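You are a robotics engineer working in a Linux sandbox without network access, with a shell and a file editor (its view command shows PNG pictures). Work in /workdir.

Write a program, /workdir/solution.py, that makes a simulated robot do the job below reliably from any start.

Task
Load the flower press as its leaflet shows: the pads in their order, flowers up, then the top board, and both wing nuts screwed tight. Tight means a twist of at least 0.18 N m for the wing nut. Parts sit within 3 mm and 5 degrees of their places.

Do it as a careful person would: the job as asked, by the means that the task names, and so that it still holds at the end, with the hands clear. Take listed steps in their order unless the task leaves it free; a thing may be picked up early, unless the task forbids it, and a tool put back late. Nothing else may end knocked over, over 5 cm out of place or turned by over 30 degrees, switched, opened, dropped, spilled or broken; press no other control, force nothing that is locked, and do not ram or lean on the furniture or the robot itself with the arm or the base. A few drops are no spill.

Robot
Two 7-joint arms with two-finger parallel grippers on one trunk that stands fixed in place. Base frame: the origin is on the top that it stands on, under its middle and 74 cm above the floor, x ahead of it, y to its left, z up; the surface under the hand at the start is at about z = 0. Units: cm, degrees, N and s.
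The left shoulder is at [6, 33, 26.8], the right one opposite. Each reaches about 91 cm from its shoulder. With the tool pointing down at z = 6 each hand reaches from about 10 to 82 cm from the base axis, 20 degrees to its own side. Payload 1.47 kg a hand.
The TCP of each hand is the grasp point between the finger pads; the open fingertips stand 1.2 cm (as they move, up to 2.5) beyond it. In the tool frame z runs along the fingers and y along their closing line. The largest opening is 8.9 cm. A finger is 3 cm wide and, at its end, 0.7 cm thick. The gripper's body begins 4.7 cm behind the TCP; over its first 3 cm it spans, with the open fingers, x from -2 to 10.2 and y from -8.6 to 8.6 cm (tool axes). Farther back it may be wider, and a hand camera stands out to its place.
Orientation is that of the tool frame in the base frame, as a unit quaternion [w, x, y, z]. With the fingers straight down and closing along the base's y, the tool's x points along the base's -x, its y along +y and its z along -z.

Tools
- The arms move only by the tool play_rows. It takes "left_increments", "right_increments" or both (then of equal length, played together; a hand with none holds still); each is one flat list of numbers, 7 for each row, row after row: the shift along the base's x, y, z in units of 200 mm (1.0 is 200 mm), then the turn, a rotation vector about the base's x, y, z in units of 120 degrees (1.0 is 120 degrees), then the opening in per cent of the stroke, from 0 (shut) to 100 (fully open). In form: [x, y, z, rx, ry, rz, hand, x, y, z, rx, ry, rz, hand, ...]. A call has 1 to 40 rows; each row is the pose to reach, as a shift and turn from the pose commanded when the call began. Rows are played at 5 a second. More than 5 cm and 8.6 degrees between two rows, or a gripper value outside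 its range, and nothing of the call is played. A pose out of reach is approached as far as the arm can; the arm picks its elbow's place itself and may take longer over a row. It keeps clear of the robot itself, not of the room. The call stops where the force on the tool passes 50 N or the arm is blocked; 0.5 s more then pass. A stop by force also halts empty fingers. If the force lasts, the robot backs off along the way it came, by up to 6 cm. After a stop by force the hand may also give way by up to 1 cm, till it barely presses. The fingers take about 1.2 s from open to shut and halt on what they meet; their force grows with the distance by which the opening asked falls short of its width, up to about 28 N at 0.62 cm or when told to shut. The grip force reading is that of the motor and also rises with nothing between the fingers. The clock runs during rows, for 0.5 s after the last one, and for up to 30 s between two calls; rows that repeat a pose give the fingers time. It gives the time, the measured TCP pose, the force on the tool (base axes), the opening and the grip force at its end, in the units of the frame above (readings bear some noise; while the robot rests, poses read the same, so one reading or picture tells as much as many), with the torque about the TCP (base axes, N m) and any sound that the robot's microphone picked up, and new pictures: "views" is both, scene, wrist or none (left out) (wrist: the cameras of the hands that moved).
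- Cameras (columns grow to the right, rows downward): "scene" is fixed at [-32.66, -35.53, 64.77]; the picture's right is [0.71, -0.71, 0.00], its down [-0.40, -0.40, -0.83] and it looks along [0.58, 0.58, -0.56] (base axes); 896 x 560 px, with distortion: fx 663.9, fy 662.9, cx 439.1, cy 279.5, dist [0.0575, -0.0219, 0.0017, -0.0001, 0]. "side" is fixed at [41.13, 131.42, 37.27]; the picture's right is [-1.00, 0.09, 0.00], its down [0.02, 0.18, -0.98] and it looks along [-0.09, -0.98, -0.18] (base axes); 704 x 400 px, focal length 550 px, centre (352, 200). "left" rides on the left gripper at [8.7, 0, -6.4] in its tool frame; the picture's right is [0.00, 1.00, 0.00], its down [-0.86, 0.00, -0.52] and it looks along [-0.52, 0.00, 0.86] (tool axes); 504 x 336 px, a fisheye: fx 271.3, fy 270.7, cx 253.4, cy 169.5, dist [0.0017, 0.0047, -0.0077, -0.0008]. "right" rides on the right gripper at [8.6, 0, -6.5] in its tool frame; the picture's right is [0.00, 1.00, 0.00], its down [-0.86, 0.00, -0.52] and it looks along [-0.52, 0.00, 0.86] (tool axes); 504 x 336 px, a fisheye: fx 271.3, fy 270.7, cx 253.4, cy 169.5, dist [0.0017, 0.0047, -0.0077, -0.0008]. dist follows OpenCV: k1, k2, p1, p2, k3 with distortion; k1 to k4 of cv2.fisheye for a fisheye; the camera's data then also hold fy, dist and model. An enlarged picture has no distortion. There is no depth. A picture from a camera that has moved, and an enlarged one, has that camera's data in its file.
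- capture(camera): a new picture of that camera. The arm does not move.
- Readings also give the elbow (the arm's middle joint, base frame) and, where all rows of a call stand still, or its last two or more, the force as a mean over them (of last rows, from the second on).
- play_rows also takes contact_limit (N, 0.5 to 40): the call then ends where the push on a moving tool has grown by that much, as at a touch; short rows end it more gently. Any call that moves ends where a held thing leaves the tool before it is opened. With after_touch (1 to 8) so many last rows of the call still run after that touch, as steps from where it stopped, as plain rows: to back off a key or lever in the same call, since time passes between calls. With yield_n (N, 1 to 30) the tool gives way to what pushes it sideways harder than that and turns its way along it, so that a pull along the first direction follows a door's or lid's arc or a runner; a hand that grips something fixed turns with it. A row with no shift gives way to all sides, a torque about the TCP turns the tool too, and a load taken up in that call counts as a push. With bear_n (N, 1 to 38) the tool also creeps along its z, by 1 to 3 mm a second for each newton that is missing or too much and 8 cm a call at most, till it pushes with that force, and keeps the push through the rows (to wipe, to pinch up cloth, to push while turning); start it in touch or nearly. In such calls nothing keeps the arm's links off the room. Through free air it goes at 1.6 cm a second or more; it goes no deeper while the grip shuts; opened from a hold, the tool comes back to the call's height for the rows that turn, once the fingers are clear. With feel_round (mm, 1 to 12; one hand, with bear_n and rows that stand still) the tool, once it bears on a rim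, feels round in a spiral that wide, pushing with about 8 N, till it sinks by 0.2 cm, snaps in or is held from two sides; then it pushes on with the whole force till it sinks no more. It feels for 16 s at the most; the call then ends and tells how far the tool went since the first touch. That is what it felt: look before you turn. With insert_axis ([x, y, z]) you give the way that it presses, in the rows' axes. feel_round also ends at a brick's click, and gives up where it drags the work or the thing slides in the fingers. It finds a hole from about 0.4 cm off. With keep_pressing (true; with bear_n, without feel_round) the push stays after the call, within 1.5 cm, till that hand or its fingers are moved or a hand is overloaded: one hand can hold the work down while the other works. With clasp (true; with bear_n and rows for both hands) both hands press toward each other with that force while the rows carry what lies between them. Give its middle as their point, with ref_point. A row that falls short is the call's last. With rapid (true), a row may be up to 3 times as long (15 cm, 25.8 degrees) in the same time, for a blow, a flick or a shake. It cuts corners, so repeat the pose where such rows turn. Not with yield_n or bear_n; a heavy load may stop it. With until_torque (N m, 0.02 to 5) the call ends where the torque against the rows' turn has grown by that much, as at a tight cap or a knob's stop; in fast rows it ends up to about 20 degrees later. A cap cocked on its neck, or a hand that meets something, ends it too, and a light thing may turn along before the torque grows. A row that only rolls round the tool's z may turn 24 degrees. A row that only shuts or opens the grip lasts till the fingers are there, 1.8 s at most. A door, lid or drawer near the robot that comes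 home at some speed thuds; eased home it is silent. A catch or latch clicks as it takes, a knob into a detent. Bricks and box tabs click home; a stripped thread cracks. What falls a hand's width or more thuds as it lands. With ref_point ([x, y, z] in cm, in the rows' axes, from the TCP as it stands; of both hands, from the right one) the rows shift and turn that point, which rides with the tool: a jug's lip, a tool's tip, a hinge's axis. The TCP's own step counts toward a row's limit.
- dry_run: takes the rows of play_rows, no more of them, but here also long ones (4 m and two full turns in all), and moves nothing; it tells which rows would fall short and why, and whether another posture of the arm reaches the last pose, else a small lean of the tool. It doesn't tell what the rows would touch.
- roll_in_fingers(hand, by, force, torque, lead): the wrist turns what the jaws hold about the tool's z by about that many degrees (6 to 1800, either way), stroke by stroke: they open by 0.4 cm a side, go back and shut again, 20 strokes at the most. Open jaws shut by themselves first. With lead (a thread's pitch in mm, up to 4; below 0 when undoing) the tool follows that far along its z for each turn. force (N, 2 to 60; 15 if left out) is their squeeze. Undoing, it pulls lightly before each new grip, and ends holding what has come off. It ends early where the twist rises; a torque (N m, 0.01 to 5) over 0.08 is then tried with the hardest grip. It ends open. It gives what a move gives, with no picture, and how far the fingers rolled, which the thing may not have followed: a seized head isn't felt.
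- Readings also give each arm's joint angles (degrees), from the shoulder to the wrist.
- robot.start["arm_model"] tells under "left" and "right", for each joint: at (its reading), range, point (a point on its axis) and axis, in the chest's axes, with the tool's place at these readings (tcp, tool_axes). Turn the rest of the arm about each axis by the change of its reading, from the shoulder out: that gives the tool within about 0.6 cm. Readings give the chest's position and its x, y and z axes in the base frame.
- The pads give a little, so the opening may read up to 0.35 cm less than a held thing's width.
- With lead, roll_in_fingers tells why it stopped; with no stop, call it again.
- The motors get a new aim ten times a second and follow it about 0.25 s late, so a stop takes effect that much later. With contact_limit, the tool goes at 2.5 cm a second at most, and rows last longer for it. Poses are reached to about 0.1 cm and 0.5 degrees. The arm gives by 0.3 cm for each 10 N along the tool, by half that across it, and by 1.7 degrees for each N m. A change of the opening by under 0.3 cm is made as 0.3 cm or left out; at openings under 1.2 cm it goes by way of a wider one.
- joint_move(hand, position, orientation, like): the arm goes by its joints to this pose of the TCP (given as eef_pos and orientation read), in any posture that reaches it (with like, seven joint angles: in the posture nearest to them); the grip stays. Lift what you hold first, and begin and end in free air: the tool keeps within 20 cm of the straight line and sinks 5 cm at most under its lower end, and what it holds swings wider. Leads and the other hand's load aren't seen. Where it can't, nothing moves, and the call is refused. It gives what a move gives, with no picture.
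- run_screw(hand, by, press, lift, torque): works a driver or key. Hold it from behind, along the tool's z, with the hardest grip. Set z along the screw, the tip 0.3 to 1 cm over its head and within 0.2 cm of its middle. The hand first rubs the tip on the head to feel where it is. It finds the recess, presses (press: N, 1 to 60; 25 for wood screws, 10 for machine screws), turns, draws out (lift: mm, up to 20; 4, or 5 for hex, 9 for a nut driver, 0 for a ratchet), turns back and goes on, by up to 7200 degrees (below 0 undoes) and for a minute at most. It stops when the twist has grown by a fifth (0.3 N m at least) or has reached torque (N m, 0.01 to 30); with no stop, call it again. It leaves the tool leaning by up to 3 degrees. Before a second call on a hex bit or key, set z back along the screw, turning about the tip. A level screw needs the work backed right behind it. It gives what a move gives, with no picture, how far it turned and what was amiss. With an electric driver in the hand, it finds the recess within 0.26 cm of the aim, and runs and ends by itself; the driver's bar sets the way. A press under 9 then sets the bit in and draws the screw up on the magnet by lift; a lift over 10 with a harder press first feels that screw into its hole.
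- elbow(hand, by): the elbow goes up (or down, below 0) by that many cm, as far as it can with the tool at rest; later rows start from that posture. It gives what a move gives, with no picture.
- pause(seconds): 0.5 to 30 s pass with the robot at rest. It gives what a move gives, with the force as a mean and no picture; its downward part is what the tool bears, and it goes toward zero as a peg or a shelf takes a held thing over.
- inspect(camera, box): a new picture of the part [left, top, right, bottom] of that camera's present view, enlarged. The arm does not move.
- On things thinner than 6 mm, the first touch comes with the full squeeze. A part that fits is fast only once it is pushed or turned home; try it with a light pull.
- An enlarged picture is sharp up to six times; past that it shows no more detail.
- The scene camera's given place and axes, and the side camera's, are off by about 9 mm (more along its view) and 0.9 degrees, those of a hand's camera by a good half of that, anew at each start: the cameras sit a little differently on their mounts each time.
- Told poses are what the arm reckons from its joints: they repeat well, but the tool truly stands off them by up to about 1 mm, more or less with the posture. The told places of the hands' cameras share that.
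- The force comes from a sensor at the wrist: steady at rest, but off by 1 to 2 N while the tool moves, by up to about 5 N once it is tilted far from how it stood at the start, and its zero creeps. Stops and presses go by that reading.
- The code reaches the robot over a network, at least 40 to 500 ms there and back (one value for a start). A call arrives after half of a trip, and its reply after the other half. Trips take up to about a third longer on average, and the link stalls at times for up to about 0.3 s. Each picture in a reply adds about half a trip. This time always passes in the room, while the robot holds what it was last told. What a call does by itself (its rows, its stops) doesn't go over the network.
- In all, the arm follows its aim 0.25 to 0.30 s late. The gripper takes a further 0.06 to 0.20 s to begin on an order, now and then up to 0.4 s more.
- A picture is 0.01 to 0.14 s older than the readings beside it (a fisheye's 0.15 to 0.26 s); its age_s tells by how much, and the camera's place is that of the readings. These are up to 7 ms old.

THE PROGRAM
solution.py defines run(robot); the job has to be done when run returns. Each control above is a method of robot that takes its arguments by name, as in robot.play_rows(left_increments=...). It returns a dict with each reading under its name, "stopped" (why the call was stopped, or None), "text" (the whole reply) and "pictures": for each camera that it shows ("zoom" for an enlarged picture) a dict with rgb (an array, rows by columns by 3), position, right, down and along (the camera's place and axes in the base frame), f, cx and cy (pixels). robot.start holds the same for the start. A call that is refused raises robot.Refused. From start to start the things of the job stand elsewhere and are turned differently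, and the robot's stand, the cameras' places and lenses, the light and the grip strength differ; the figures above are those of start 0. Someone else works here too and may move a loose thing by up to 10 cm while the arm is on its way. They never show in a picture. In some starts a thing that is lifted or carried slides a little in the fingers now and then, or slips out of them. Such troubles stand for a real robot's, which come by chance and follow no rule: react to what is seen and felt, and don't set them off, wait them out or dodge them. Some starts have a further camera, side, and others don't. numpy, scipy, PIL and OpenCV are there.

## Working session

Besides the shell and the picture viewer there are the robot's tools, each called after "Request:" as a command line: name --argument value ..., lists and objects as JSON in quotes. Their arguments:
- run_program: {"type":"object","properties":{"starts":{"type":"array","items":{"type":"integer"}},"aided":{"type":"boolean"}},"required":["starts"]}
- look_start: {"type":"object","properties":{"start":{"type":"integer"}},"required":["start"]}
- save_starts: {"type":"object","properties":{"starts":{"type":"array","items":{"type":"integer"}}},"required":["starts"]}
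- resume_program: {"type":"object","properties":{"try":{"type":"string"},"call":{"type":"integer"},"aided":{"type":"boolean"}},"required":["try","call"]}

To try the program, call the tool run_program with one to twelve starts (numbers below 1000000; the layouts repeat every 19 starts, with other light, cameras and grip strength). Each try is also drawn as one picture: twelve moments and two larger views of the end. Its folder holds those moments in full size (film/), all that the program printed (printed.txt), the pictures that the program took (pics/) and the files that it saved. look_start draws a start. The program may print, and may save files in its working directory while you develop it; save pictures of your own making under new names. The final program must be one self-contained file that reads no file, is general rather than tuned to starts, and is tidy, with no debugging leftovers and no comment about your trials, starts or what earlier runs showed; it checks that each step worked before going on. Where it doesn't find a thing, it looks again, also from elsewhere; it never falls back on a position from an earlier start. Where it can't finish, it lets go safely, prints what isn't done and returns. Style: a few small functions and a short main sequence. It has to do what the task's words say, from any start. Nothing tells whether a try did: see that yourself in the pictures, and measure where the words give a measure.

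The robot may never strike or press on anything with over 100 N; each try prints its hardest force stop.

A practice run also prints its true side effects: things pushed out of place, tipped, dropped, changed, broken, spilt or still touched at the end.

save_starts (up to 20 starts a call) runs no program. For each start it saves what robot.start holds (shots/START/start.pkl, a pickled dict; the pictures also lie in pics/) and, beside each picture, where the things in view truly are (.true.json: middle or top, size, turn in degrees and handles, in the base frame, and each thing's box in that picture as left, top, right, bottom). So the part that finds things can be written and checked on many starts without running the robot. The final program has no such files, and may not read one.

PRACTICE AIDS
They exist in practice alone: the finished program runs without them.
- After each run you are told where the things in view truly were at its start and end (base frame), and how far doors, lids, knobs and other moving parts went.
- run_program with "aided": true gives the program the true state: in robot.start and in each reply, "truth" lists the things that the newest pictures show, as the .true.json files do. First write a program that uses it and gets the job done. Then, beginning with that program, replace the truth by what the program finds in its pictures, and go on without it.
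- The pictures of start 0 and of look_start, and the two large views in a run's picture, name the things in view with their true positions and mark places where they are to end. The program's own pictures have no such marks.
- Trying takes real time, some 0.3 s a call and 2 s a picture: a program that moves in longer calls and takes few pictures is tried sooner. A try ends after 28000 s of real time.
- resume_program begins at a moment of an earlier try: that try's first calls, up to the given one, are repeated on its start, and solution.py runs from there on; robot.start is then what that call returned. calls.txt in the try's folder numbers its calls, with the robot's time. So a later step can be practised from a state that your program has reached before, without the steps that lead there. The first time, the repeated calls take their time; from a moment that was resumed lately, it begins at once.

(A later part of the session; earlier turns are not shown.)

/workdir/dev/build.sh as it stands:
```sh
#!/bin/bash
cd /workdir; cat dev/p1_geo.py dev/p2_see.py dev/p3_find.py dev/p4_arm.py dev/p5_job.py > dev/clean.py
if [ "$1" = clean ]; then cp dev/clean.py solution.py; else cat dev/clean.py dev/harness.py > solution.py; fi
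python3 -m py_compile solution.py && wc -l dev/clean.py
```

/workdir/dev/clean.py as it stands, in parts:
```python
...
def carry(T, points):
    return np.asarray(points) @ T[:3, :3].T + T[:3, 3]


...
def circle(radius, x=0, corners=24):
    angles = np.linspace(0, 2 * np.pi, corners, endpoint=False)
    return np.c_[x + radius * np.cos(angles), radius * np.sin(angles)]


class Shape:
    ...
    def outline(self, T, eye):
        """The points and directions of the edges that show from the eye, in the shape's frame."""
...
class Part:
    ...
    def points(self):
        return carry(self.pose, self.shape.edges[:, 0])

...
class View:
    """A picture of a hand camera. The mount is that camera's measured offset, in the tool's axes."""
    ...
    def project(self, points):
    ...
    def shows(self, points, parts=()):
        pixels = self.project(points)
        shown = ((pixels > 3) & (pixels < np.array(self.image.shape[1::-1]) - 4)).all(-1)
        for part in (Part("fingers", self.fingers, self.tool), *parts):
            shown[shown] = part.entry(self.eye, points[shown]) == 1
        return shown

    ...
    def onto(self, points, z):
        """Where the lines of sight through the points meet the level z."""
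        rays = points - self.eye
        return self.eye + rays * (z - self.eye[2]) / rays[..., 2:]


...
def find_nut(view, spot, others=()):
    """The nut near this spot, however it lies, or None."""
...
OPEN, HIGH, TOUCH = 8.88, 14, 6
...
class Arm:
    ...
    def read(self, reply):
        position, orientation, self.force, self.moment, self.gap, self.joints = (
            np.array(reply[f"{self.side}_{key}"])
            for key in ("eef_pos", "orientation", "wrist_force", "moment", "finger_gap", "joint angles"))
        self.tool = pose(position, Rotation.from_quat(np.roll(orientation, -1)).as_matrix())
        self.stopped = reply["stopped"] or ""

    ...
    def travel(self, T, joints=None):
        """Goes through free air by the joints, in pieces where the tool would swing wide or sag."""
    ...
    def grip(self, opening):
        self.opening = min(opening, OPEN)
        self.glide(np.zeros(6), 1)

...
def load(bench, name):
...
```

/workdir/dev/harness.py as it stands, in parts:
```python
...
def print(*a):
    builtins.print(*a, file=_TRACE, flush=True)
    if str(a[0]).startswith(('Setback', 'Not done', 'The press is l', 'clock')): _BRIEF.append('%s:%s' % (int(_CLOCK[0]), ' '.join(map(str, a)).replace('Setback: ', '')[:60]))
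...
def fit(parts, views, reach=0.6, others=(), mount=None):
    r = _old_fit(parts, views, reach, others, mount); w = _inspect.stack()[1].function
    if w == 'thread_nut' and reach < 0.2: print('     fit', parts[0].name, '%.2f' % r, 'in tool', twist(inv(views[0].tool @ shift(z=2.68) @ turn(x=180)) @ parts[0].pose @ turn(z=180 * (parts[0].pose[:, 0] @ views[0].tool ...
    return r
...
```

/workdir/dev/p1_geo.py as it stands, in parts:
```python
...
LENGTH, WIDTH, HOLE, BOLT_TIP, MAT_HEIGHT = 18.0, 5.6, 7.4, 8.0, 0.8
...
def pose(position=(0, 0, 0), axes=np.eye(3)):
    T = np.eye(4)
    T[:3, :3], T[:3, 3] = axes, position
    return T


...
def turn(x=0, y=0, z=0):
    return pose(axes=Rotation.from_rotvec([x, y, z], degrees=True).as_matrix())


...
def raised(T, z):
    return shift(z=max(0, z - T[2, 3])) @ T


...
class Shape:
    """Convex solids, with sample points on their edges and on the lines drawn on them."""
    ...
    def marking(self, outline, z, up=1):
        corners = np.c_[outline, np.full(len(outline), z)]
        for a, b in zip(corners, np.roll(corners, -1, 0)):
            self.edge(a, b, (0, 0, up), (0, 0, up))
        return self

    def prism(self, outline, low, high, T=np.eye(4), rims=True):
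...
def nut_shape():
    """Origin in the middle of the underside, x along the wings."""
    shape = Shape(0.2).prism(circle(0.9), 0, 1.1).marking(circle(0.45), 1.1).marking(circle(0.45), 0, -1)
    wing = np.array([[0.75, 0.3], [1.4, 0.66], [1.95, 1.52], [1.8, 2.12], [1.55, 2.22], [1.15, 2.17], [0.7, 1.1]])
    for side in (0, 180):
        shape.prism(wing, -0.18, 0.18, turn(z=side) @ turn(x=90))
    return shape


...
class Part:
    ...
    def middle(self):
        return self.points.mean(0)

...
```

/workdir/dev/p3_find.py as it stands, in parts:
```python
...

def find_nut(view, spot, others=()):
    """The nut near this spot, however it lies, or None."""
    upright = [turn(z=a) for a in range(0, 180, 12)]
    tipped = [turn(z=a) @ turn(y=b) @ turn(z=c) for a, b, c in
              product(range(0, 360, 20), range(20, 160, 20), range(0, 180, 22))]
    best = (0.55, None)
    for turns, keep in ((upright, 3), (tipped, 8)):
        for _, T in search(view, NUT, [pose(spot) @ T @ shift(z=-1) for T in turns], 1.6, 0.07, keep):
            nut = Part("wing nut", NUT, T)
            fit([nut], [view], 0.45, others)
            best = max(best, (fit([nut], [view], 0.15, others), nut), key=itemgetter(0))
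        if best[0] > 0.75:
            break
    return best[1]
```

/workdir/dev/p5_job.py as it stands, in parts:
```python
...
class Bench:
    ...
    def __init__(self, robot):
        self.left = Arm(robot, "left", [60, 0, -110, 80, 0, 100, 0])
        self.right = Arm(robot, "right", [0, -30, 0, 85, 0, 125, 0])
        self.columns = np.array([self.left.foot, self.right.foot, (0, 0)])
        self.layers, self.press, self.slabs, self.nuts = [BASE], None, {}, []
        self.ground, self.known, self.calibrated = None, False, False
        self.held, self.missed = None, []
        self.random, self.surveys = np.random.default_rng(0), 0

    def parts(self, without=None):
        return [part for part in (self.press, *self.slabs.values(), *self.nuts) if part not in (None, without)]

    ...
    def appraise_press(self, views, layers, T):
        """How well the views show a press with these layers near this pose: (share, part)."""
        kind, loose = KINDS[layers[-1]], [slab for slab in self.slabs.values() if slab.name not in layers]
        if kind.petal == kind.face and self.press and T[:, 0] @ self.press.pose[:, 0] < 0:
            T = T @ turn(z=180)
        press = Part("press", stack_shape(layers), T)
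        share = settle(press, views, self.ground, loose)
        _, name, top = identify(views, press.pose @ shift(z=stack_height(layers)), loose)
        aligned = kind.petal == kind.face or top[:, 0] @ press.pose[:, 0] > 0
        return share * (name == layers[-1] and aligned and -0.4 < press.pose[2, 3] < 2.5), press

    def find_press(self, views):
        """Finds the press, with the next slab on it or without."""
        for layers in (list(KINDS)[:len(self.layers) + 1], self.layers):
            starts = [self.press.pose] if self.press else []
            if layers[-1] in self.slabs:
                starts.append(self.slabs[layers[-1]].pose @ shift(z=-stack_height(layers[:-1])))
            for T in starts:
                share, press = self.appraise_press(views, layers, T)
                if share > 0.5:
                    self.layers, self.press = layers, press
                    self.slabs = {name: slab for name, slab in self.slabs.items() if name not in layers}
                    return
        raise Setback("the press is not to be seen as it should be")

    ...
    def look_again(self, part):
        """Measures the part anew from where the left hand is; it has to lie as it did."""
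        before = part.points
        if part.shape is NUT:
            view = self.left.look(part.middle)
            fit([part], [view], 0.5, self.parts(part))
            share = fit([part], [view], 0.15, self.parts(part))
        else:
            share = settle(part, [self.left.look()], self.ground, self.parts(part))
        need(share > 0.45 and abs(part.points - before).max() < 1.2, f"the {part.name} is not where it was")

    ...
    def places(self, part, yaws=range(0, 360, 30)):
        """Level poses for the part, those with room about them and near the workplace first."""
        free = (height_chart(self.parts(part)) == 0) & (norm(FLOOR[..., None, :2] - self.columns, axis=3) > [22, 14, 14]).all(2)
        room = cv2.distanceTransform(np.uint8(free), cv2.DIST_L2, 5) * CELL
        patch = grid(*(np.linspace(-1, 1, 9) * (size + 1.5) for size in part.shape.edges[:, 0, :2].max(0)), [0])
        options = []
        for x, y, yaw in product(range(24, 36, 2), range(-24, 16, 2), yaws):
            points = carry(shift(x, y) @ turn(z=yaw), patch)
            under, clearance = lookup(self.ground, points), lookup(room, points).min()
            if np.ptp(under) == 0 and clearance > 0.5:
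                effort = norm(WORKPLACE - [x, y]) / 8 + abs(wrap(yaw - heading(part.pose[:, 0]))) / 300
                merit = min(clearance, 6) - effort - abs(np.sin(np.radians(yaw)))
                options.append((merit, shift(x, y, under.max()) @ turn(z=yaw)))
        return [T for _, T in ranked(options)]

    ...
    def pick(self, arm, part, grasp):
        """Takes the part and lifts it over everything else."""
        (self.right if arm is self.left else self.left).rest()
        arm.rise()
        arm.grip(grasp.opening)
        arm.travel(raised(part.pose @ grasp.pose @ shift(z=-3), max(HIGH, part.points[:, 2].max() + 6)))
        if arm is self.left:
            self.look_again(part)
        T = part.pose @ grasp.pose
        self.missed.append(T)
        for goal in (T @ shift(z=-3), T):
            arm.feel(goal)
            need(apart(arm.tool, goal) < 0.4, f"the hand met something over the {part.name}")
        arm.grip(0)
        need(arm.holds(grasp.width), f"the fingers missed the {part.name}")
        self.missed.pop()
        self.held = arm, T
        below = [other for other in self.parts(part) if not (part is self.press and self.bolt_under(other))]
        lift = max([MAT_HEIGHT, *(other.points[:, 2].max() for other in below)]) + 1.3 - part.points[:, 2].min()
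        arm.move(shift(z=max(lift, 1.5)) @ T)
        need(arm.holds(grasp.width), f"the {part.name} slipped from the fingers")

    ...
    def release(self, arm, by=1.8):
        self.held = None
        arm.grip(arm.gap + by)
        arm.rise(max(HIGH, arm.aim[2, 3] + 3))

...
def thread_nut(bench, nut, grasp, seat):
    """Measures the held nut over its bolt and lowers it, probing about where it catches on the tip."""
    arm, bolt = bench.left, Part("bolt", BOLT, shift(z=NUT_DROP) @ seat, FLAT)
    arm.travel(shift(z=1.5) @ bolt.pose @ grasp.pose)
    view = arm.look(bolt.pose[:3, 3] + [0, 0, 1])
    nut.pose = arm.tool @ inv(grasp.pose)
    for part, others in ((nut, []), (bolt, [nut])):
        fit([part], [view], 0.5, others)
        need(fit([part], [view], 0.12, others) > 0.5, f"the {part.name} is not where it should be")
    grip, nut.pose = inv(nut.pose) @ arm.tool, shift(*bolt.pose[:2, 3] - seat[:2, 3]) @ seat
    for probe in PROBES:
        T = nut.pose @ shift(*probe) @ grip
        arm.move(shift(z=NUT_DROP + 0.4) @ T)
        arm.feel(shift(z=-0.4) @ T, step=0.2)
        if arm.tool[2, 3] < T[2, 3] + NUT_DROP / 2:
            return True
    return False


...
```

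```bash
cd /workdir && head -60 runs/010_start34/printed.txt | cut -c1-260; echo; head -40 runs/010_start24/printed.txt | cut -c1-260
```

```text
   . 2.4 r travel<travel<rest<survey [ 32.94 -13.98  44.54] yaw 90 lean 1 F [0.  0.  0.2] Mz 0.01 gap 8.87 J [ 35 -24   0 104  -1 100 -54]  
   . 4.4 r travel<travel<rest<survey [ 27.07 -33.    56.18] yaw -0 lean 0 F [0.2 0.  0. ] Mz 0.00 gap 8.87 J [  0 -30   0  85   0 125   0]  
   . 9.1 l travel<survey [25.96 44.01 25.97] yaw 0 lean 25 F [0.2 0.2 0. ] Mz -0.01 gap 8.87 J [-47 -76   0 167  19  72 -50]  
   . 10.3 pic 0 look<survey
   . 12.7 l travel<travel<survey [25.01 31.03 25.99] yaw 0 lean 15 F [0.2 0.2 0.2] Mz 0.00 gap 8.87 J [  8 -80   0 165  -2  81   9]  
   . 14.7 l travel<travel<survey [23.98 17.97 26.01] yaw 0 lean 25 F [0.1 0.1 0. ] Mz 0.00 gap 8.87 J [ 58 -69   2 164 -20  72  63]  
   . 16.0 pic 1 look<survey
   . 18.2 l travel<travel<survey [24.    2.97 25.99] yaw 0 lean 24 F [0.1 0.2 0.2] Mz -0.02 gap 8.87 J [ 69 -32   3 145 -25  61  83]  
   . 19.7 l travel<travel<survey [ 23.93 -12.04  25.97] yaw -0 lean 25 F [-0.1  0.1 -0.1] Mz 0.00 gap 8.87 J [ 75  -2   3 118 -28  62  91]  
   . 20.9 pic 2 look<survey
   . 24.9 l travel<survey [27.99  0.01 25.98] yaw 270 lean 20 F [ 0.3 -0.7 -0.2] Mz 0.00 gap 8.87 J [ 51 -27  -1 143  16  50 -48]  
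   . 26.3 pic 3 look<survey
   . 29.3 l travel<survey [26.99 20.04 26.02] yaw 200 lean 15 F [ 0.4 -0.2  0.4] Mz -0.02 gap 8.87 J [  21  -37    1  143   10   85 -140]  
   . 30.6 pic 4 look<survey
30.6 calibrate [2.7s] 0.74
30.6 appraise_press [0.6s] 1 0.72 press [17.73 33.29  4.5 ] y98 t12 err [ 0.13  0.09 -0.  ] y-0.2 t11
   . 44.2 l travel<look_at<find_nuts<survey [24.05  5.29 13.25] yaw 200 lean 0 F [-0.3 -0.2  0. ] Mz 0.01 gap 8.87 J [  56  -19    1  153    0   46 -103]  
   . 45.4 pic 5 look<look_at<find_nuts<survey
45.4 find_nut [0.2s] [26.   6.   1.3] -> wing n [26.17  6.16  0.72] y55 t1 err [ 0.37  0.26 -0.38] y-0.1 t0
   . 46.9 l move<rise<look_at<find_nuts [24.07  5.36 14.02] yaw 200 lean 0 F [ 0.   0.  -0.1] Mz 0.01 gap 8.87 J [  56  -20    1  153    0   47 -103]  
   . 49.3 l travel<look_at<find_nuts<survey [21.87 17.52 13.32] yaw -70 lean 0 F [ 0.3 -0.1  0.3] Mz 0.00 gap 8.87 J [ 44 -48   0 172   0  57 -26]  
   . 50.6 pic 6 look<look_at<find_nuts<survey
50.6 find_nut [0.2s] [21.2 19.4  1.3] -> wing n [21.06 19.75  1.56] y74 t1 err [-0.04  0.25 -0.34] y0.6 t0
50.6 survey [12.2s] mount [-0.24 -0.22  0.54  0.24 -0.05  0.09] layers 1
      press [17.73 33.29  4.5 ] y98 t12 err [ 0.13  0.09 -0.  ] y-0.2 t11
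      plain  [38.83 41.46  1.27] y-0 t1 err [ 0.13  0.06 -0.03] y-0.0 t0
      top bo [37.96  5.55  1.1 ] y80 t3 err [0.16 0.05 0.  ] y-0.3 t3
      cornfl [38.84 50.54  1.22] y-0 t1 err [ 0.14  0.14 -0.08] y-0.3 t0
      butter [38.84 23.48  1.26] y-0 t1 err [ 0.14  0.08 -0.04] y-0.0 t0
      dog ro [38.85 32.47  1.23] y-0 t1 err [ 0.15  0.07 -0.07] y-0.1 t0
      wing n [26.17  6.16  0.72] y55 t1 err [ 0.37  0.26 -0.38] y-0.1 t0
      wing n [21.06 19.75  1.56] y74 t1 err [-0.04  0.25 -0.34] y0.6 t0
50.6 plan [0.1s] press right grasp [ -7.4    0.     5.49  11.77  11.77 -89.44] w0.8 goal [ 30. -14.   0.] y180 t0
   . 52.2 l move<rise<rest<pick [21.86 17.51 13.98] yaw -70 lean 0 F [ 0.3 -0.1  0.2] Mz 0.00 gap 8.87 J [ 44 -49   0 171   0  58 -26]  
   . 54.0 l travel<travel<travel<rest<pick [25.12 30.03 21.71] yaw -40 lean 11 F [ 0.1 -0.4  0.1] Mz -0.01 gap 8.87 J [  4 -50  -1 157   5  83 -38]  
   . 55.7 l travel<travel<travel<rest<pick [28.53 42.61 29.49] yaw -13 lean 22 F [ 0.2 -1.1  0. ] Mz -0.04 gap 8.87 J [-33 -30  -1 133  10  97 -48]  
   . 57.2 l travel<travel<travel<rest<pick [31.83 55.15 37.2 ] yaw 16 lean 24 F [ 0.6 -0.8 -0.5] Mz -0.03 gap 8.87 J [-49 -11  -2 104  14 106 -35]  
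   . 58.5 l travel<travel<travel<travel<rest [33.46 61.47 41.08] yaw 33 lean 17 F [ 0.4 -0.7 -0.3] Mz -0.01 gap 8.87 J [-50  -4  -3  90  11 106 -19]  
   . 61.6 l travel<travel<travel<travel<rest [35.09 67.63 44.98] yaw 50 lean 0 F [0.1 0.1 0. ] Mz 0.00 gap 8.87 J [ 33  -1 -82  80  -1 100   1]  
   . 63.2 r grip<pick<relocate<set_out_base [ 27.12 -32.97  56.13] yaw 0 lean 0 F [ 0.1 -0.3 -0.2] Mz 0.00 gap 4.31 J [  0 -30   0  85   0 125   0]  
   . 65.6 r travel<travel<travel<pick<relocate [ 26.99 -22.38  48.95] yaw 2 lean 1 F [0.2 0.  0.2] Mz 0.00 gap 4.31 J [ 19 -35   4 103   2 113  21] ght hand): the arm was blocked; the commanded pose is now the me ['the right forearm leant on something, up to 7
Setback: the right arm fell short: stopped (right hand): the arm was blocked; the commanded pose is now the measured one
   . 66.7 l grip<release<let_go [35.06 67.65 44.98] yaw 50 lean 0 F [ 0.1 -0.1  0. ] Mz 0.01 gap 8.87 J [ 33  -1 -82  80  -1 100   1]  ['stops so far: 1']
   . 67.8 l move<rise<release<let_go [35.07 67.65 48.03] yaw 50 lean 0 F [ 0.  -0.1 -0.1] Mz 0.00 gap 8.87 J [ 18  11 -80  71  11 107  -9]  ['stops so far: 1']
   . 69.4 r grip<release<let_go [ 26.99 -22.4   48.94] yaw 2 lean 1 F [0.2 0.  0. ] Mz 0.00 gap 7.32 J [ 19 -35   4 103   2 113  21]  ['stops so far: 1']
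   . 70.5 r move<rise<release<let_go [ 26.97 -22.42  51.97] yaw 2 lean 1 F [0. 0. 0.] Mz 0.00 gap 7.32 J [ 19 -32   4  95   2 117  21]  ['stops so far: 1']
   . 72.0 r travel<rest<survey [ 27.1  -33.02  56.17] yaw 0 lean 0 F [0.1 0.2 0. ] Mz 0.00 gap 7.32 J [  0 -30   0  85   0 125   0]  ['stops so far: 1']
   . 75.0 l travel<survey [24.07 41.01 25.97] yaw 10 lean 26 F [ 0.1  0.4 -0.1] Mz -0.02 gap 8.87 J [-37 -93   0 171  11  78 -26]  ['stops so far: 1']
   . 76.2 pic 7 look<survey
   . 78.9 l travel<travel<survey [24.29 28.97 26.02] yaw 22 lean 13 F [0.  0.2 0.2] Mz -0.01 gap 8.87 J [ 24 -73   1 161  -9  84  47]  ['stops so far: 1']
   . 81.0 l travel<travel<survey [24.47 17.07 26.01] yaw 30 lean 30 F [-0.3  0.9 -0.1] Mz -0.07 gap 8.87 J [ 65 -51   3 155 -28  80 103]  ['stops so far: 1']
   . 82.2 pic 8 look<survey
   . 84.7 l travel<survey [ 24.76 -10.88  25.95] yaw 11 lean 24 F [0.  0.4 0. ] Mz -0.02 gap 8.87 J [ 73  -1   4 115 -26  67  99]  ['stops so far: 1']
   . 85.9 pic 9 look<survey
   . 90.2 l travel<survey [26.56  1.79 26.01] yaw -88 lean 18 F [ 0.3 -0.5 -0.1] Mz -0.01 gap 8.87 J [ 51 -31   0 145  14  52 -44]  ['stops so far: 1']
   . 91.4 pic 10 look<survey
   . 94.2 l travel<survey [26.92 23.14 25.97] yaw 226 lean 13 F [ 0.2 -0.6  0. ] Mz -0.02 gap 8.87 J [  12  -45    1  148   12   84 -123]  ['stops so far: 1']
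   . 95.4 pic 11 look<survey
95.4 appraise_press [0.2s] 1 0.72 press [17.74 33.31  4.5 ] y98 t12 err [ 0.14  0.11 -0.  ] y-0.3 t11
   . 105.7 l travel<look_at<find_nuts<survey [24.84  4.75 13.29] yaw 226 lean 0 F [ 0.2 -0.2  0.3] Mz 0.01 gap 8.87 J [ 55 -17   1 151   0  46 -78]  ['stops so far: 1']

   . 2.4 r travel<travel<rest<survey [ 32.66 -20.59  42.53] yaw 90 lean 0 F [ 0.1 -0.2  0.2] Mz 0.00 gap 8.88 J [ 25 -32   0 113   0  98 -65]  
   . 4.7 r travel<travel<rest<survey [ 27.12 -33.    56.19] yaw -0 lean 0 F [ 0.  -0.3 -0.1] Mz 0.01 gap 8.88 J [  0 -30   0  85   0 125   0]  
   . 8.1 l travel<survey [26.   44.02 25.99] yaw 0 lean 25 F [ 0.3 -0.3  0.3] Mz 0.02 gap 8.88 J [-47 -76   0 167  19  72 -50]  
   . 9.3 pic 0 look<survey
   . 11.7 l travel<travel<survey [25.01 30.98 26.04] yaw -0 lean 15 F [0.1 0.  0.1] Mz 0.00 gap 8.88 J [  8 -79   0 164  -2  81   8]  
   . 13.7 l travel<travel<survey [23.96 17.95 25.98] yaw -0 lean 25 F [ 0.2 -0.3  0. ] Mz 0.02 gap 8.88 J [ 58 -69   2 164 -20  72  63]  
   . 14.9 pic 1 look<survey
   . 17.1 l travel<travel<survey [24.02  2.98 25.98] yaw 0 lean 24 F [ 0.  -0.1  0.1] Mz 0.01 gap 8.88 J [ 69 -32   3 145 -25  61  83]  
   . 18.8 l travel<travel<survey [ 24.02 -12.02  25.98] yaw -0 lean 25 F [-0.1 -0.1  0.2] Mz 0.01 gap 8.88 J [ 74  -3   4 118 -28  62  91]  
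   . 20.0 pic 2 look<survey
   . 24.2 l travel<survey [27.96 -0.02 25.98] yaw -90 lean 20 F [ 0.1 -0.2  0.1] Mz 0.01 gap 8.88 J [ 51 -27   0 143  16  50 -48]  
   . 25.4 pic 3 look<survey
   . 28.4 l travel<survey [26.99 20.02 25.98] yaw 200 lean 15 F [-0.1  0.  -0.1] Mz 0.01 gap 8.88 J [  21  -37    0  143   10   85 -140]  
   . 29.7 pic 4 look<survey
29.7 calibrate [2.8s] 0.81
29.7 appraise_press [0.2s] 1 0.73 press [ 15.58 -10.45   4.34] y105 t3 err [ 0.08  0.05 -0.06] y0.1 t3
   . 40.9 l travel<travel<look_at<find_nuts<survey [30.25  4.84 19.59] yaw 201 lean 8 F [0.4 0.1 0.1] Mz 0.01 gap 8.88 J [  45  -12    1  135    6   63 -116]  
   . 43.2 l travel<travel<look_at<find_nuts<survey [ 33.56 -10.28  13.33] yaw 200 lean 0 F [ 0.3 -0.1  0.1] Mz 0.01 gap 8.88 J [  55   14    2  115    0   50 -102]  
   . 44.5 pic 5 look<look_at<find_nuts<survey
44.5 find_nut [0.2s] [35.4 -9.6  1.3] -> wing n [35.41 -9.41  0.84] y135 t1 err [ 0.21  0.19 -0.26] y-0.3 t0
   . 46.8 l move<rise<look_at<find_nuts [ 33.5  -10.27  14.02] yaw 200 lean 0 F [ 0.   0.1 -0.1] Mz 0.01 gap 8.88 J [  55   14    2  115    0   51 -102]  
   . 48.2 l travel<look_at<find_nuts<survey [23.27 -9.93 13.29] yaw 200 lean 0 F [0. 0. 0.] Mz 0.01 gap 8.88 J [ 69   6  -1 127   0  47 -92]  
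   . 49.5 pic 6 look<look_at<find_nuts<survey
49.5 find_nut [0.2s] [25.2 -9.2  1.3] -> wing n [25.16 -9.02  0.76] y87 t1 err [ 0.26  0.18 -0.34] y0.8 t0
49.5 survey [10.1s] mount [-0.75  0.02  0.21  0.21  0.23  0.61] layers 1
      press [ 15.58 -10.45   4.34] y105 t3 err [ 0.08  0.05 -0.06] y0.1 t3
      top bo [33.81 -0.56  1.42] y-0 t0 err [0.11 0.04 0.02] y-0.1 t0
      plain  [33.83 26.46  1.24] y-0 t0 err [ 0.13  0.06 -0.06] y-0.0 t0
      cornfl [33.83 35.46  1.23] y-0 t0 err [ 0.13  0.06 -0.07] y-0.0 t0
      butter [33.81  8.43  1.26] y-0 t0 err [ 0.11  0.03 -0.04] y-0.0 t0
      dog ro [14.49 18.48  1.25] y49 t1 err [ 0.09  0.08 -0.05] y-0.5 t0
      wing n [35.41 -9.41  0.84] y135 t1 err [ 0.21  0.19 -0.26] y-0.3 t0
      wing n [25.16 -9.02  0.76] y87 t1 err [ 0.26  0.18 -0.34] y0.8 t0
49.5 plan [0.1s] press left grasp [-7.4  -0.    5.49 -0.   -0.   90.  ] w0.8 goal [ 34. -20.   0.] y180 t0
   . 51.1 l move<rise<pick<relocate [23.29 -9.89 13.95] yaw 200 lean 0 F [0.2 0.1 0. ] Mz 0.01 gap 8.88 J [ 69   5  -1 126   0  48 -92]  
   . 52.9 l grip<pick<relocate<set_out_base [23.3  -9.91 13.96] yaw 200 lean 0 F [0.2 0.  0. ] Mz 0.01 gap 4.32 J [ 69   5  -1 126   0  48 -92]  
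Setback: joint_move was refused: it found no way there; nothing moved
   . 54.7 l grip<release<let_go [23.3  -9.91 13.96] yaw 200 lean 0 F [0.2 0.1 0.1] Mz 0.01 gap 7.32 J [ 69   5  -1 126   0  48 -92]  
   . 55.9 l move<rise<release<let_go [23.33 -9.88 16.98] yaw 200 lean 0 F [ 0.2  0.  -0.2] Mz 0.02 gap 7.32 J [ 69   2  -1 124   0  53 -92]  
   . 56.9 r grip<release<let_go [ 27.13 -32.96  56.13] yaw -0 lean 0 F [-0.1  0.1  0.1] Mz 0.00 gap 8.88 J [  0 -30   0  85   0 125   0]  
```

View /workdir/runs/010_start34/film.png

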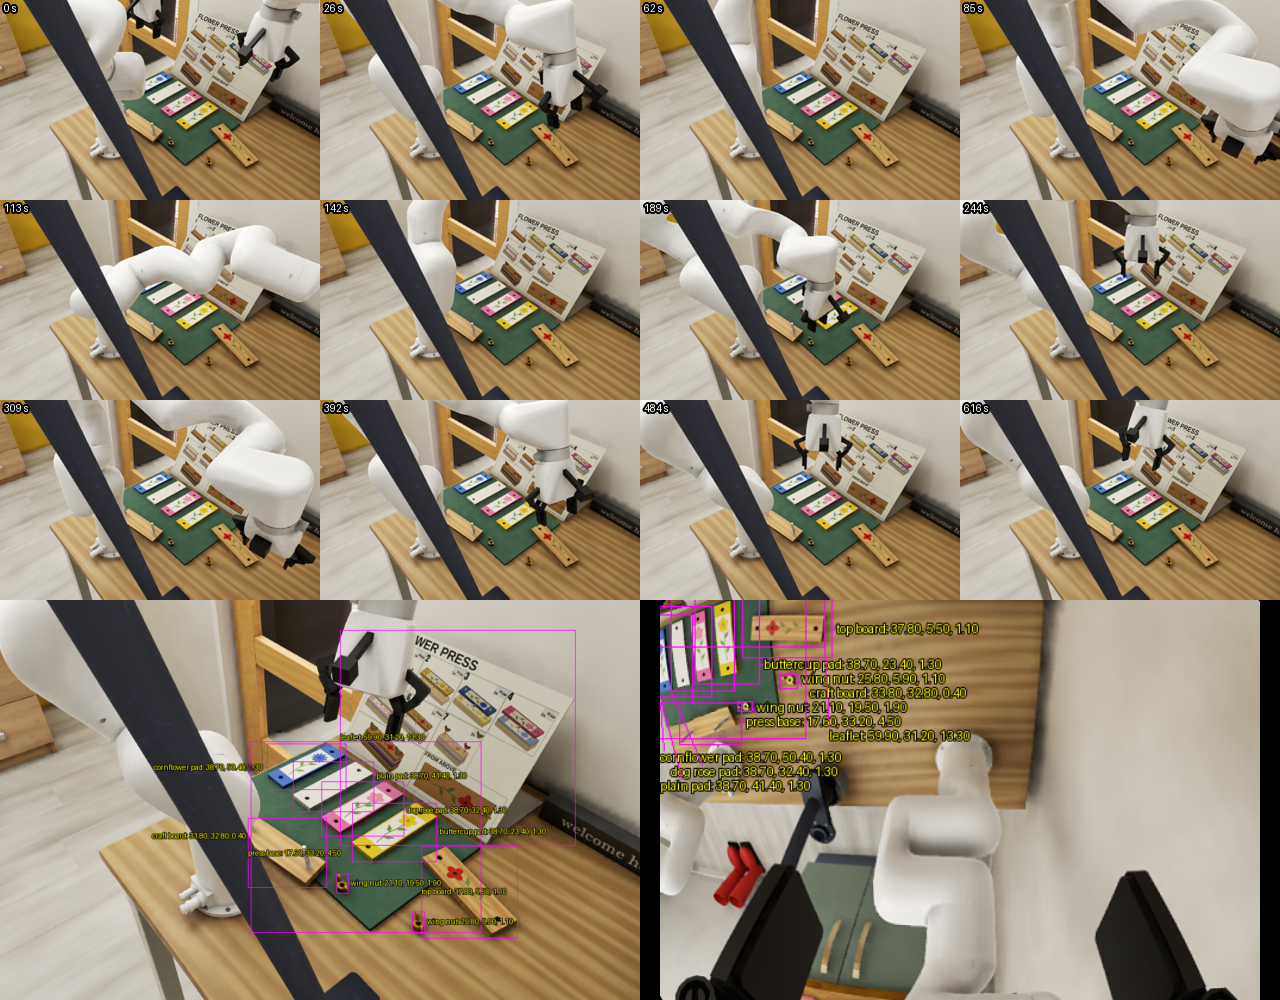

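```bash
cd /workdir && dev/build.sh && cat > dev/lg.py <<'EOF'
import sys, pickle, glob
sys.path.insert(0,'/workdir/dev')
from clean import *
import clean
from PIL import Image
np.set_printoptions(precision=2, suppress=True, linewidth=220)
def load_log(run):
    L=pickle.load(open(glob.glob('/workdir/runs/%s*/log.pkl'%run)[0],'rb'))
    for e in L: e['view']=View(e['pic'],e['tool'],e['gap'],e['mount'])
    return L
def draw(view,parts,scale=2,others=()):
    im=cv2.resize(np.uint8(view.lens['rgb']),None,fx=scale,fy=scale,interpolation=cv2.INTER_CUBIC)
    for p in parts:
        pts,_=p.shape.outline(p.pose,view.eye); W=carry(p.pose,pts); W=W[view.shows(W,[o for o in parts if o is not p])]
        for u,v in view.project(W): cv2.circle(im,(int(round((u+.5)*scale-.5)),int(round((v+.5)*scale-.5))),1,(255,0,255),-1)
    return im
def save(ims,path,cols=3):
    h=max(i.shape[0] for i in ims); w=max(i.shape[1] for i in ims); rows=-(-len(ims)//cols)
    M=np.zeros((rows*h,cols*w,3),np.uint8)
    for k,i in enumerate(ims): M[k//cols*h:k//cols*h+i.shape[0],k%cols*w:k%cols*w+i.shape[1]]=i
    Image.fromarray(M).save(path)
EOF
cat > dev/t30.py <<'EOF'
from lg import *
ims=[]
for run in ('010_start19','010_start24','010_start26','010_start34'):
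    L=load_log(run); n=0
    for i,e in enumerate(L):
        if 'find_nuts' in e['tag'] and n<5:
            ts=[t for t in e['truth'] if t['name']=='wing nut']
            if not ts: continue
            v=e['view']; v.mount=L[-1]['mount']
            c=np.array(v.image.shape[1::-1])/2
            t=min(ts,key=lambda t:norm(v.project(np.array(t['centre']))-c))
            nut=find_nut(v,np.array(t['centre']))
            if nut is None: continue
            n+=1
            d=carry(nut.pose,[0,0,1.1])-t['centre']; ray=np.array(t['centre'])-v.eye
            print(run,i,t['centre'],t['size'],t['tilt'],d,'range %.1f  rel %.3f'%(norm(ray),d@ray/(ray@ray)),'low %.2f'%nut.points[:,2].min(), v.image.shape)
            if n<=2: ims.append(draw(v,[nut],1))
save(ims,'/workdir/v/a.png',4)
EOF
cd dev && python3 t30.py
```

```text
1100 dev/clean.py
010_start19 5 [14.6, -11.6, 1.1] [3.9, 1.8, 2.2] 0 [ 0.34  0.19 -0.62] range 20.8  rel 0.035 low -0.65 (504, 504, 3)
010_start19 6 [22.1, -3.1, 1.9] [3.9, 1.8, 2.2] 0 [ 0.21  0.12 -0.38] range 20.3  rel 0.022 low 0.40 (504, 504, 3)
010_start19 13 [14.6, -11.6, 1.1] [3.9, 1.8, 2.2] 0 [ 0.23  0.35 -0.64] range 20.9  rel 0.036 low -0.67 (504, 504, 3)
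010_start19 14 [22.1, -3.1, 1.9] [3.9, 1.8, 2.2] 0 [ 0.11  0.23 -0.38] range 20.5  rel 0.022 low 0.42 (504, 504, 3)
010_start19 26 [14.6, -11.6, 1.1] [3.9, 1.8, 2.2] 0 [ 0.2   0.33 -0.58] range 20.9  rel 0.033 low -0.61 (504, 504, 3)
010_start24 5 [35.2, -9.6, 1.1] [3.9, 1.8, 2.2] 0 [ 0.19  0.19 -0.23] range 20.9  rel 0.015 low -0.24 (504, 504, 3)
010_start24 6 [24.9, -9.2, 1.1] [3.9, 1.8, 2.2] 0 [ 0.26  0.18 -0.35] range 20.8  rel 0.022 low -0.36 (504, 504, 3)
010_start24 12 [35.2, -9.6, 1.1] [3.9, 1.8, 2.2] 0 [ 0.09  0.21 -0.13] range 20.8  rel 0.010 low -0.14 (504, 504, 3)
010_start24 13 [24.9, -9.2, 1.1] [3.9, 1.8, 2.2] 0 [ 0.22  0.32 -0.52] range 20.8  rel 0.030 low -0.54 (504, 504, 3)
010_start24 20 [35.2, -9.6, 1.1] [3.9, 1.8, 2.2] 0 [ 0.23  0.16 -0.25] range 21.0  rel 0.016 low -0.27 (504, 504, 3)
010_start26 5 [17.0, -11.5, 1.1] [3.9, 1.8, 2.2] 0 [ 0.28  0.26 -0.25] range 21.3  rel 0.018 low -0.26 (504, 504, 3)
010_start26 6 [11.6, -5.7, 0.8] [3.9, 1.8, 2.2] 124 [-0.23  0.32 -0.64] range 21.9  rel 0.034 low -0.67 (504, 504, 3)
010_start26 13 [11.6, -5.7, 0.8] [3.9, 1.8, 2.2] 124 [-0.2   0.11 -0.39] range 22.0  rel 0.020 low -0.45 (504, 504, 3)
010_start26 14 [17.0, -11.5, 1.1] [3.9, 1.8, 2.2] 0 [-0.19  0.19 -0.57] range 21.7  rel 0.029 low -0.58 (504, 504, 3)
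010_start26 26 [11.6, -5.7, 0.8] [3.9, 1.8, 2.2] 124 [-0.21  0.1  -0.39] range 22.1  rel 0.021 low -0.44 (504, 504, 3)
010_start34 5 [25.8, 5.9, 1.1] [3.9, 1.8, 2.2] 0 [ 0.37  0.26 -0.38] range 20.8  rel 0.026 low -0.40 (504, 504, 3)
010_start34 6 [21.1, 19.5, 1.9] [3.9, 1.8, 2.2] 0 [-0.03  0.25 -0.34] range 20.3  rel 0.020 low 0.45 (504, 504, 3)
010_start34 12 [25.8, 5.9, 1.1] [3.9, 1.8, 2.2] 0 [ 0.33  0.41 -0.53] range 20.7  rel 0.035 low -0.56 (504, 504, 3)
010_start34 14 [21.1, 19.5, 1.9] [3.9, 1.8, 2.2] 0 [ 0.02  0.38 -0.45] range 20.3  rel 0.029 low 0.33 (504, 504, 3)
010_start34 20 [25.8, 5.9, 1.1] [3.9, 1.8, 2.2] 0 [ 0.44  0.16 -0.42] range 20.7  rel 0.028 low -0.45 (504, 504, 3)
```

View /workdir/v/a.png

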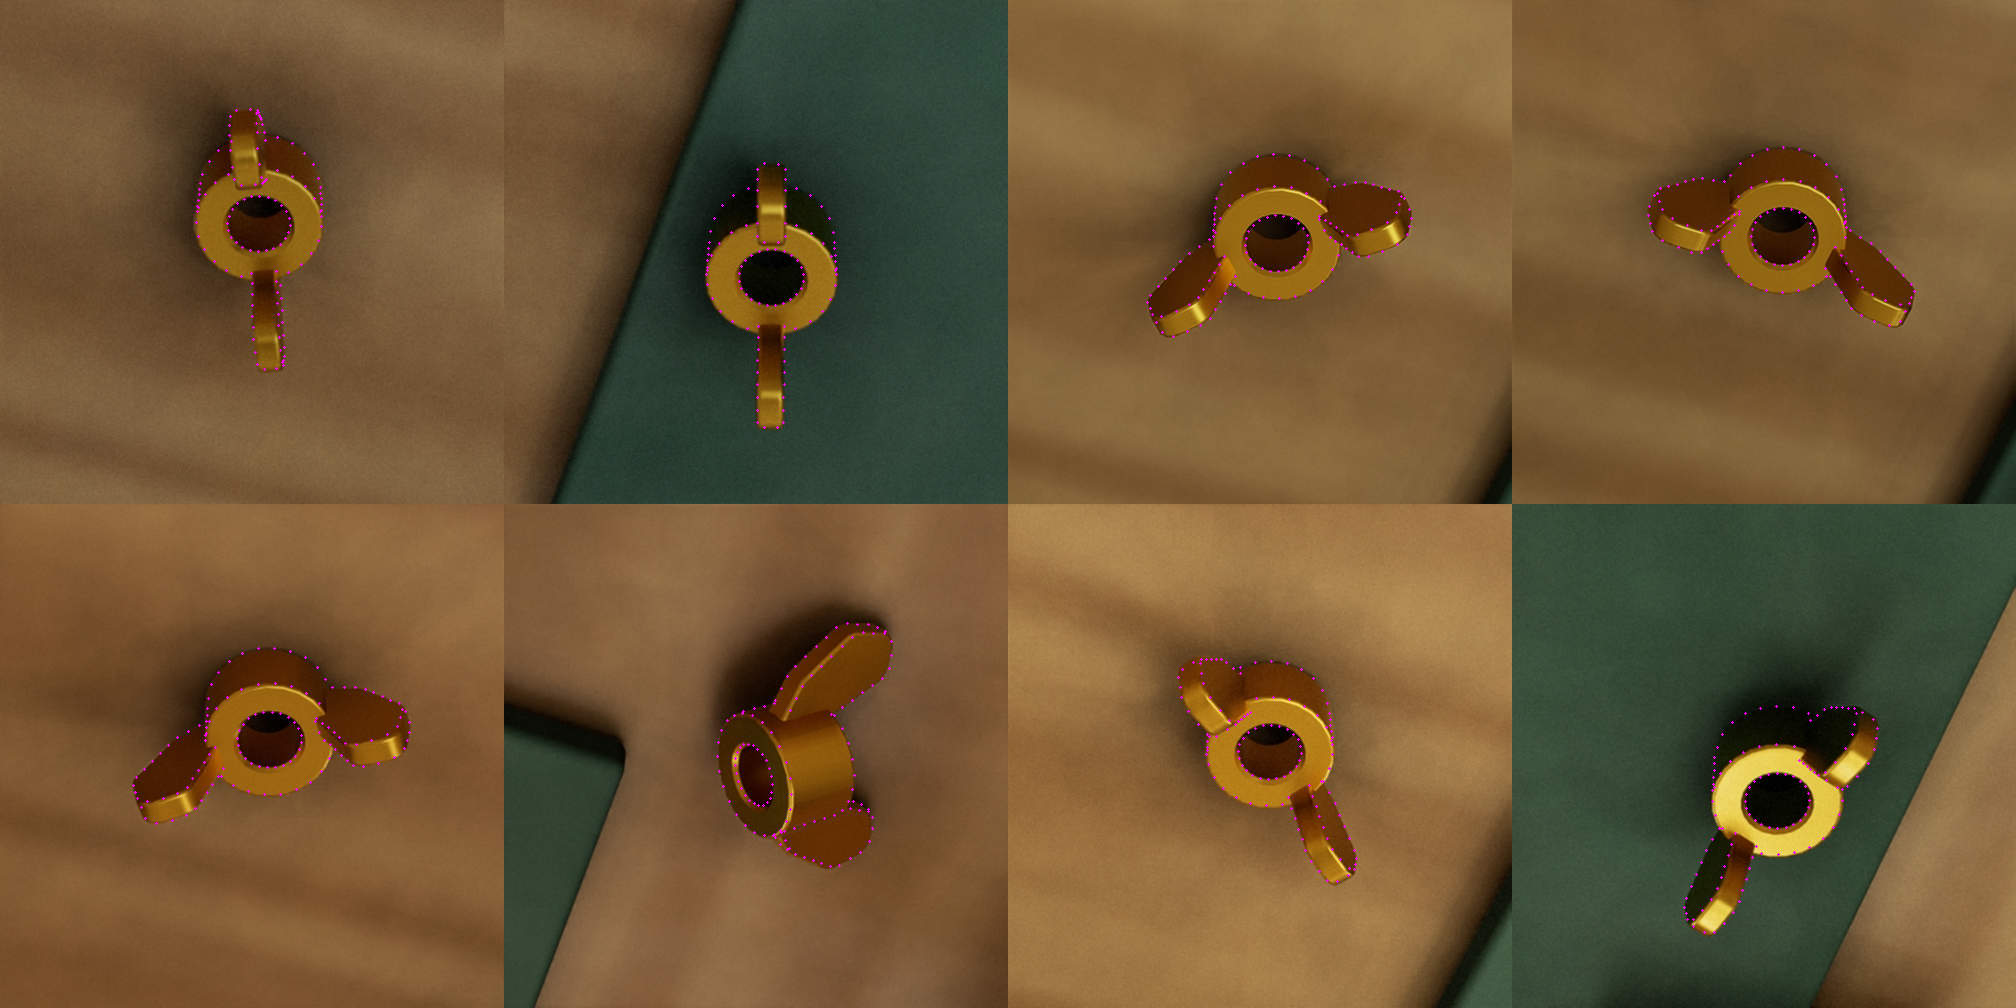

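```bash
cd /workdir && python3 - <<'EOF'
import re
def sub(f,a,b,n=1):
    s=open(f).read(); assert s.count(a)>=1,(f,a); assert n!=1 or s.count(a)==1,(f,a,s.count(a)); open(f,'w').write(s.replace(a,b))
sub('dev/p1_geo.py','''    shape = Shape(0.2).prism(circle(0.9), 0, 1.1).marking(circle(0.45), 1.1).marking(circle(0.45), 0, -1)
    wing = np.array([[0.75, 0.3], [1.4, 0.66], [1.95, 1.52], [1.8, 2.12], [1.55, 2.22], [1.15, 2.17], [0.7, 1.1]])
    for side in (0, 180):
        shape.prism(wing, -0.18, 0.18, turn(z=side) @ turn(x=90))''','''    shape = Shape(0.2).prism(circle(0.88), 0, 1.08).marking(circle(0.44), 1.08).marking(circle(0.44), 0, -1)
    wing = np.array([[0.73, 0.29], [1.36, 0.64], [1.9, 1.48], [1.75, 2.07], [1.51, 2.16], [1.12, 2.11], [0.68, 1.08]])
    for side in (0, 180):
        shape.prism(wing, -0.175, 0.175, turn(z=side) @ turn(x=90))''')
sub('dev/p3_find.py','''def find_nut(view, spot, others=()):''','''def rest_on(nut, view, levels, tolerance=0.4):
    """Size tells distance only roughly: slides the nut along the line of sight onto a level that is near."""
    rise = min(np.array(levels) - nut.points[:, 2].min(), key=abs)
    if abs(rise) < tolerance:
        nut.pose = pose(view.onto(nut.middle, nut.middle[2] + rise) - nut.middle) @ nut.pose


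def find_nut(view, spot, others=()):''')
sub('dev/p3_find.py','''            best = max(best, (fit([nut], [view], 0.15, others), nut), key=itemgetter(0))
''','''            best = max(best, (fit([nut], [view], 0.15, others), nut), key=itemgetter(0))
            rest_on(nut, view, (0, MAT_HEIGHT))
''')
sub('dev/p5_job.py','''            share = fit([part], [view], 0.15, self.parts(part))
''','''            share = fit([part], [view], 0.15, self.parts(part))
            rest_on(part, view, (0, MAT_HEIGHT))
''')
sub('dev/p5_job.py','''    nut.pose = arm.tool @ inv(grasp.pose)
''','''    nut.pose = arm.tool @ inv(grasp.pose)
    level = nut.points[:, 2].min()
''')
sub('dev/p5_job.py','''    grip, nut.pose = inv(nut.pose) @ arm.tool,''','''    rest_on(nut, view, [level], 0.25)
    grip, nut.pose = inv(nut.pose) @ arm.tool,''')
# right rest, columns
sub('dev/p5_job.py','[0, -30, 0, 85, 0, 125, 0]','[0, -5, 0, 80, 0, 95, 0]')
sub('dev/p5_job.py','''self.right.foot, (0, 0)])''','''self.right.foot + [0, 9], (0, 0)])''')
sub('dev/p5_job.py','> [22, 14, 14])','> [22, 14, 14])')
# press detection
sub('dev/p5_job.py','''        return share * (name == layers[-1] and aligned and -0.4 < press.pose[2, 3] < 2.5), press''','''        return share * (name == layers[-1] and aligned and -0.25 < press.points[:, 2].min() < 2), press''')
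sub('dev/p5_job.py','''            for T in starts:
                share, press = self.appraise_press(views, layers, T)
                if share > 0.5:''','''            for share, press in (self.appraise_press(views, layers, T) for T in starts if T[2, 3] > -0.4):
                if share > 0.55:''')
# ban before travelling
sub('dev/p5_job.py','''        arm.grip(grasp.opening)
        arm.travel(raised(''','''        arm.grip(grasp.opening)
        self.missed.append(part.pose @ grasp.pose)
        arm.travel(raised(''')
sub('dev/p5_job.py','''        T = part.pose @ grasp.pose
        self.missed.append(T)
''','''        T = part.pose @ grasp.pose
''')
sub('dev/p5_job.py','''        arm.rise(max(HIGH, arm.aim[2, 3] + 3))''','''        arm.rise(np.clip(arm.aim[2, 3] + 3, HIGH, HIGH + 4))''')
EOF
dev/build.sh && cd dev && python3 t30.py | cut -c1-130 | awk 'NR%2' && cat t20.py | head -40
```

```text
1110 dev/clean.py
010_start19 5 [14.6, -11.6, 1.1] [3.9, 1.8, 2.2] 0 [0.01 0.08 0.03] range 20.8  rel -0.000 low -0.00 (504, 504, 3)
010_start19 13 [14.6, -11.6, 1.1] [3.9, 1.8, 2.2] 0 [-0.04  0.1   0.03] range 20.9  rel -0.000 low -0.00 (504, 504, 3)
010_start19 26 [14.6, -11.6, 1.1] [3.9, 1.8, 2.2] 0 [-0.04  0.09  0.02] range 20.9  rel -0.000 low -0.00 (504, 504, 3)
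010_start24 6 [24.9, -9.2, 1.1] [3.9, 1.8, 2.2] 0 [0.09 0.12 0.01] range 20.8  rel 0.002 low -0.00 (504, 504, 3)
010_start24 13 [24.9, -9.2, 1.1] [3.9, 1.8, 2.2] 0 [0.04 0.12 0.03] range 20.8  rel 0.001 low 0.00 (504, 504, 3)
010_start26 5 [17.0, -11.5, 1.1] [3.9, 1.8, 2.2] 0 [0.15 0.21 0.01] range 21.3  rel 0.005 low 0.00 (504, 504, 3)
010_start26 13 [11.6, -5.7, 0.8] [3.9, 1.8, 2.2] 124 [-0.03 -0.05  0.01] range 22.0  rel -0.001 low 0.00 (504, 504, 3)
010_start26 26 [11.6, -5.7, 0.8] [3.9, 1.8, 2.2] 124 [-0.04 -0.06 -0.  ] range 22.1  rel -0.000 low 0.00 (504, 504, 3)
010_start34 6 [21.1, 19.5, 1.9] [3.9, 1.8, 2.2] 0 [0.04 0.07 0.  ] range 20.3  rel 0.001 low 0.80 (504, 504, 3)
010_start34 14 [21.1, 19.5, 1.9] [3.9, 1.8, 2.2] 0 [0.03 0.11 0.01] range 20.3  rel 0.002 low 0.80 (504, 504, 3)
import pickle,json,glob,time,sys
exec(open('/workdir/dev/clean.py').read()); np.set_printoptions(precision=1,suppress=True,linewidth=200)
class R:
    class Refused(Exception): pass
def bench_for(k):
    r=R(); r.start=pickle.load(open(f'/workdir/shots/{k}/start.pkl','rb')); b=Bench(r); th={}; nuts=[]
    for f in glob.glob(f'/workdir/shots/{k}/pics/*.true.json'):
        for t in json.load(open(f))['things']:
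            if t['name']=='wing nut':
                if all(t['centre']!=n['centre'] for n in nuts): nuts.append(t)
            else: th[t['name']]=t
    m=th['craft board']; l=carry(inv(pose(m['centre'])@turn(z=m['yaw'])),FLOOR); b.ground=((abs(l[...,0])<22.5)&(abs(l[...,1])<14.75))*.8
    def P(t,h):
        o=[pose(t['centre'])@turn(z=t['yaw'])@turn(*np.array(a)*t['tilt'])@shift(z=-h) for a in((1,0,0),(-1,0,0),(0,1,0),(0,-1,0))]
        g=grid([-9,-4,0,4,9],[-2.8,2.8],[0]).reshape(-1,3) if h!=1.1 else np.c_[circle(.9),np.zeros(24)]
        return min(o,key=lambda T:abs((carry(T,g)[:,2]-lookup(b.ground,carry(T,g))).min()))
    b.press=Part('press',SLABS[BASE],P(th[BASE],4)); b.slabs={n:Part(n,SLABS[n],P(th[n],KINDS[n].thickness/2)) for n in ORDER if n in th}
    b.nuts=[Part('wing nut',NUT,P(t,1.1)) for t in nuts]
    return b
def show(p,plan): return '%s:'%p.name[:4]+('NONE' if plan is None else '%s%s'%(plan[0].side[0],twist(plan[1].pose@turn(x=180)@turn(z=180*(plan[1].pose[0,0]<0)))[[0,2,4]] ))
if __name__=='__main__':
  b=bench_for(0)
  for a in(b.left,b.right): T=a.forward(a.resting)[0]; print(T[:3,3],T[:3,2],a.forward(a.joints)[0][:3,3]-a.tool[:3,3])
  for k in range(19):
    b=bench_for(k); t=time.time(); plan=b.plan(b.press,BOLT_GRASPS,b.places(b.press)[:80],(b.left,b.right)); out=[show(b.press,plan)]
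    if plan: b.press.pose=plan[2]; out.append('to %s y%d'%(plan[2][:3,3],heading(plan[2][:,0])))
    for n in ORDER:
        if n in b.slabs: s=b.slabs.pop(n); p=b.plan(s,SLAB_GRASPS,[b.press.pose@shift(z=stack_height(b.layers))],[b.left]); out.append(show(s,p).replace('l[0.  2.3 0. ]','ok'))
        b.layers=b.layers+[n]; b.press.shape=stack_shape(b.layers)
    for n in b.nuts: out.append(show(n,b.plan(n,NUT_GRASPS,[pose(b.bolt(1,7.25)[:3,3])@turn(z=y) for y in(90,-90)],[b.left]))+str(n.middle))
    print(k,'%.1fs'%(time.time()-t),*out)
```

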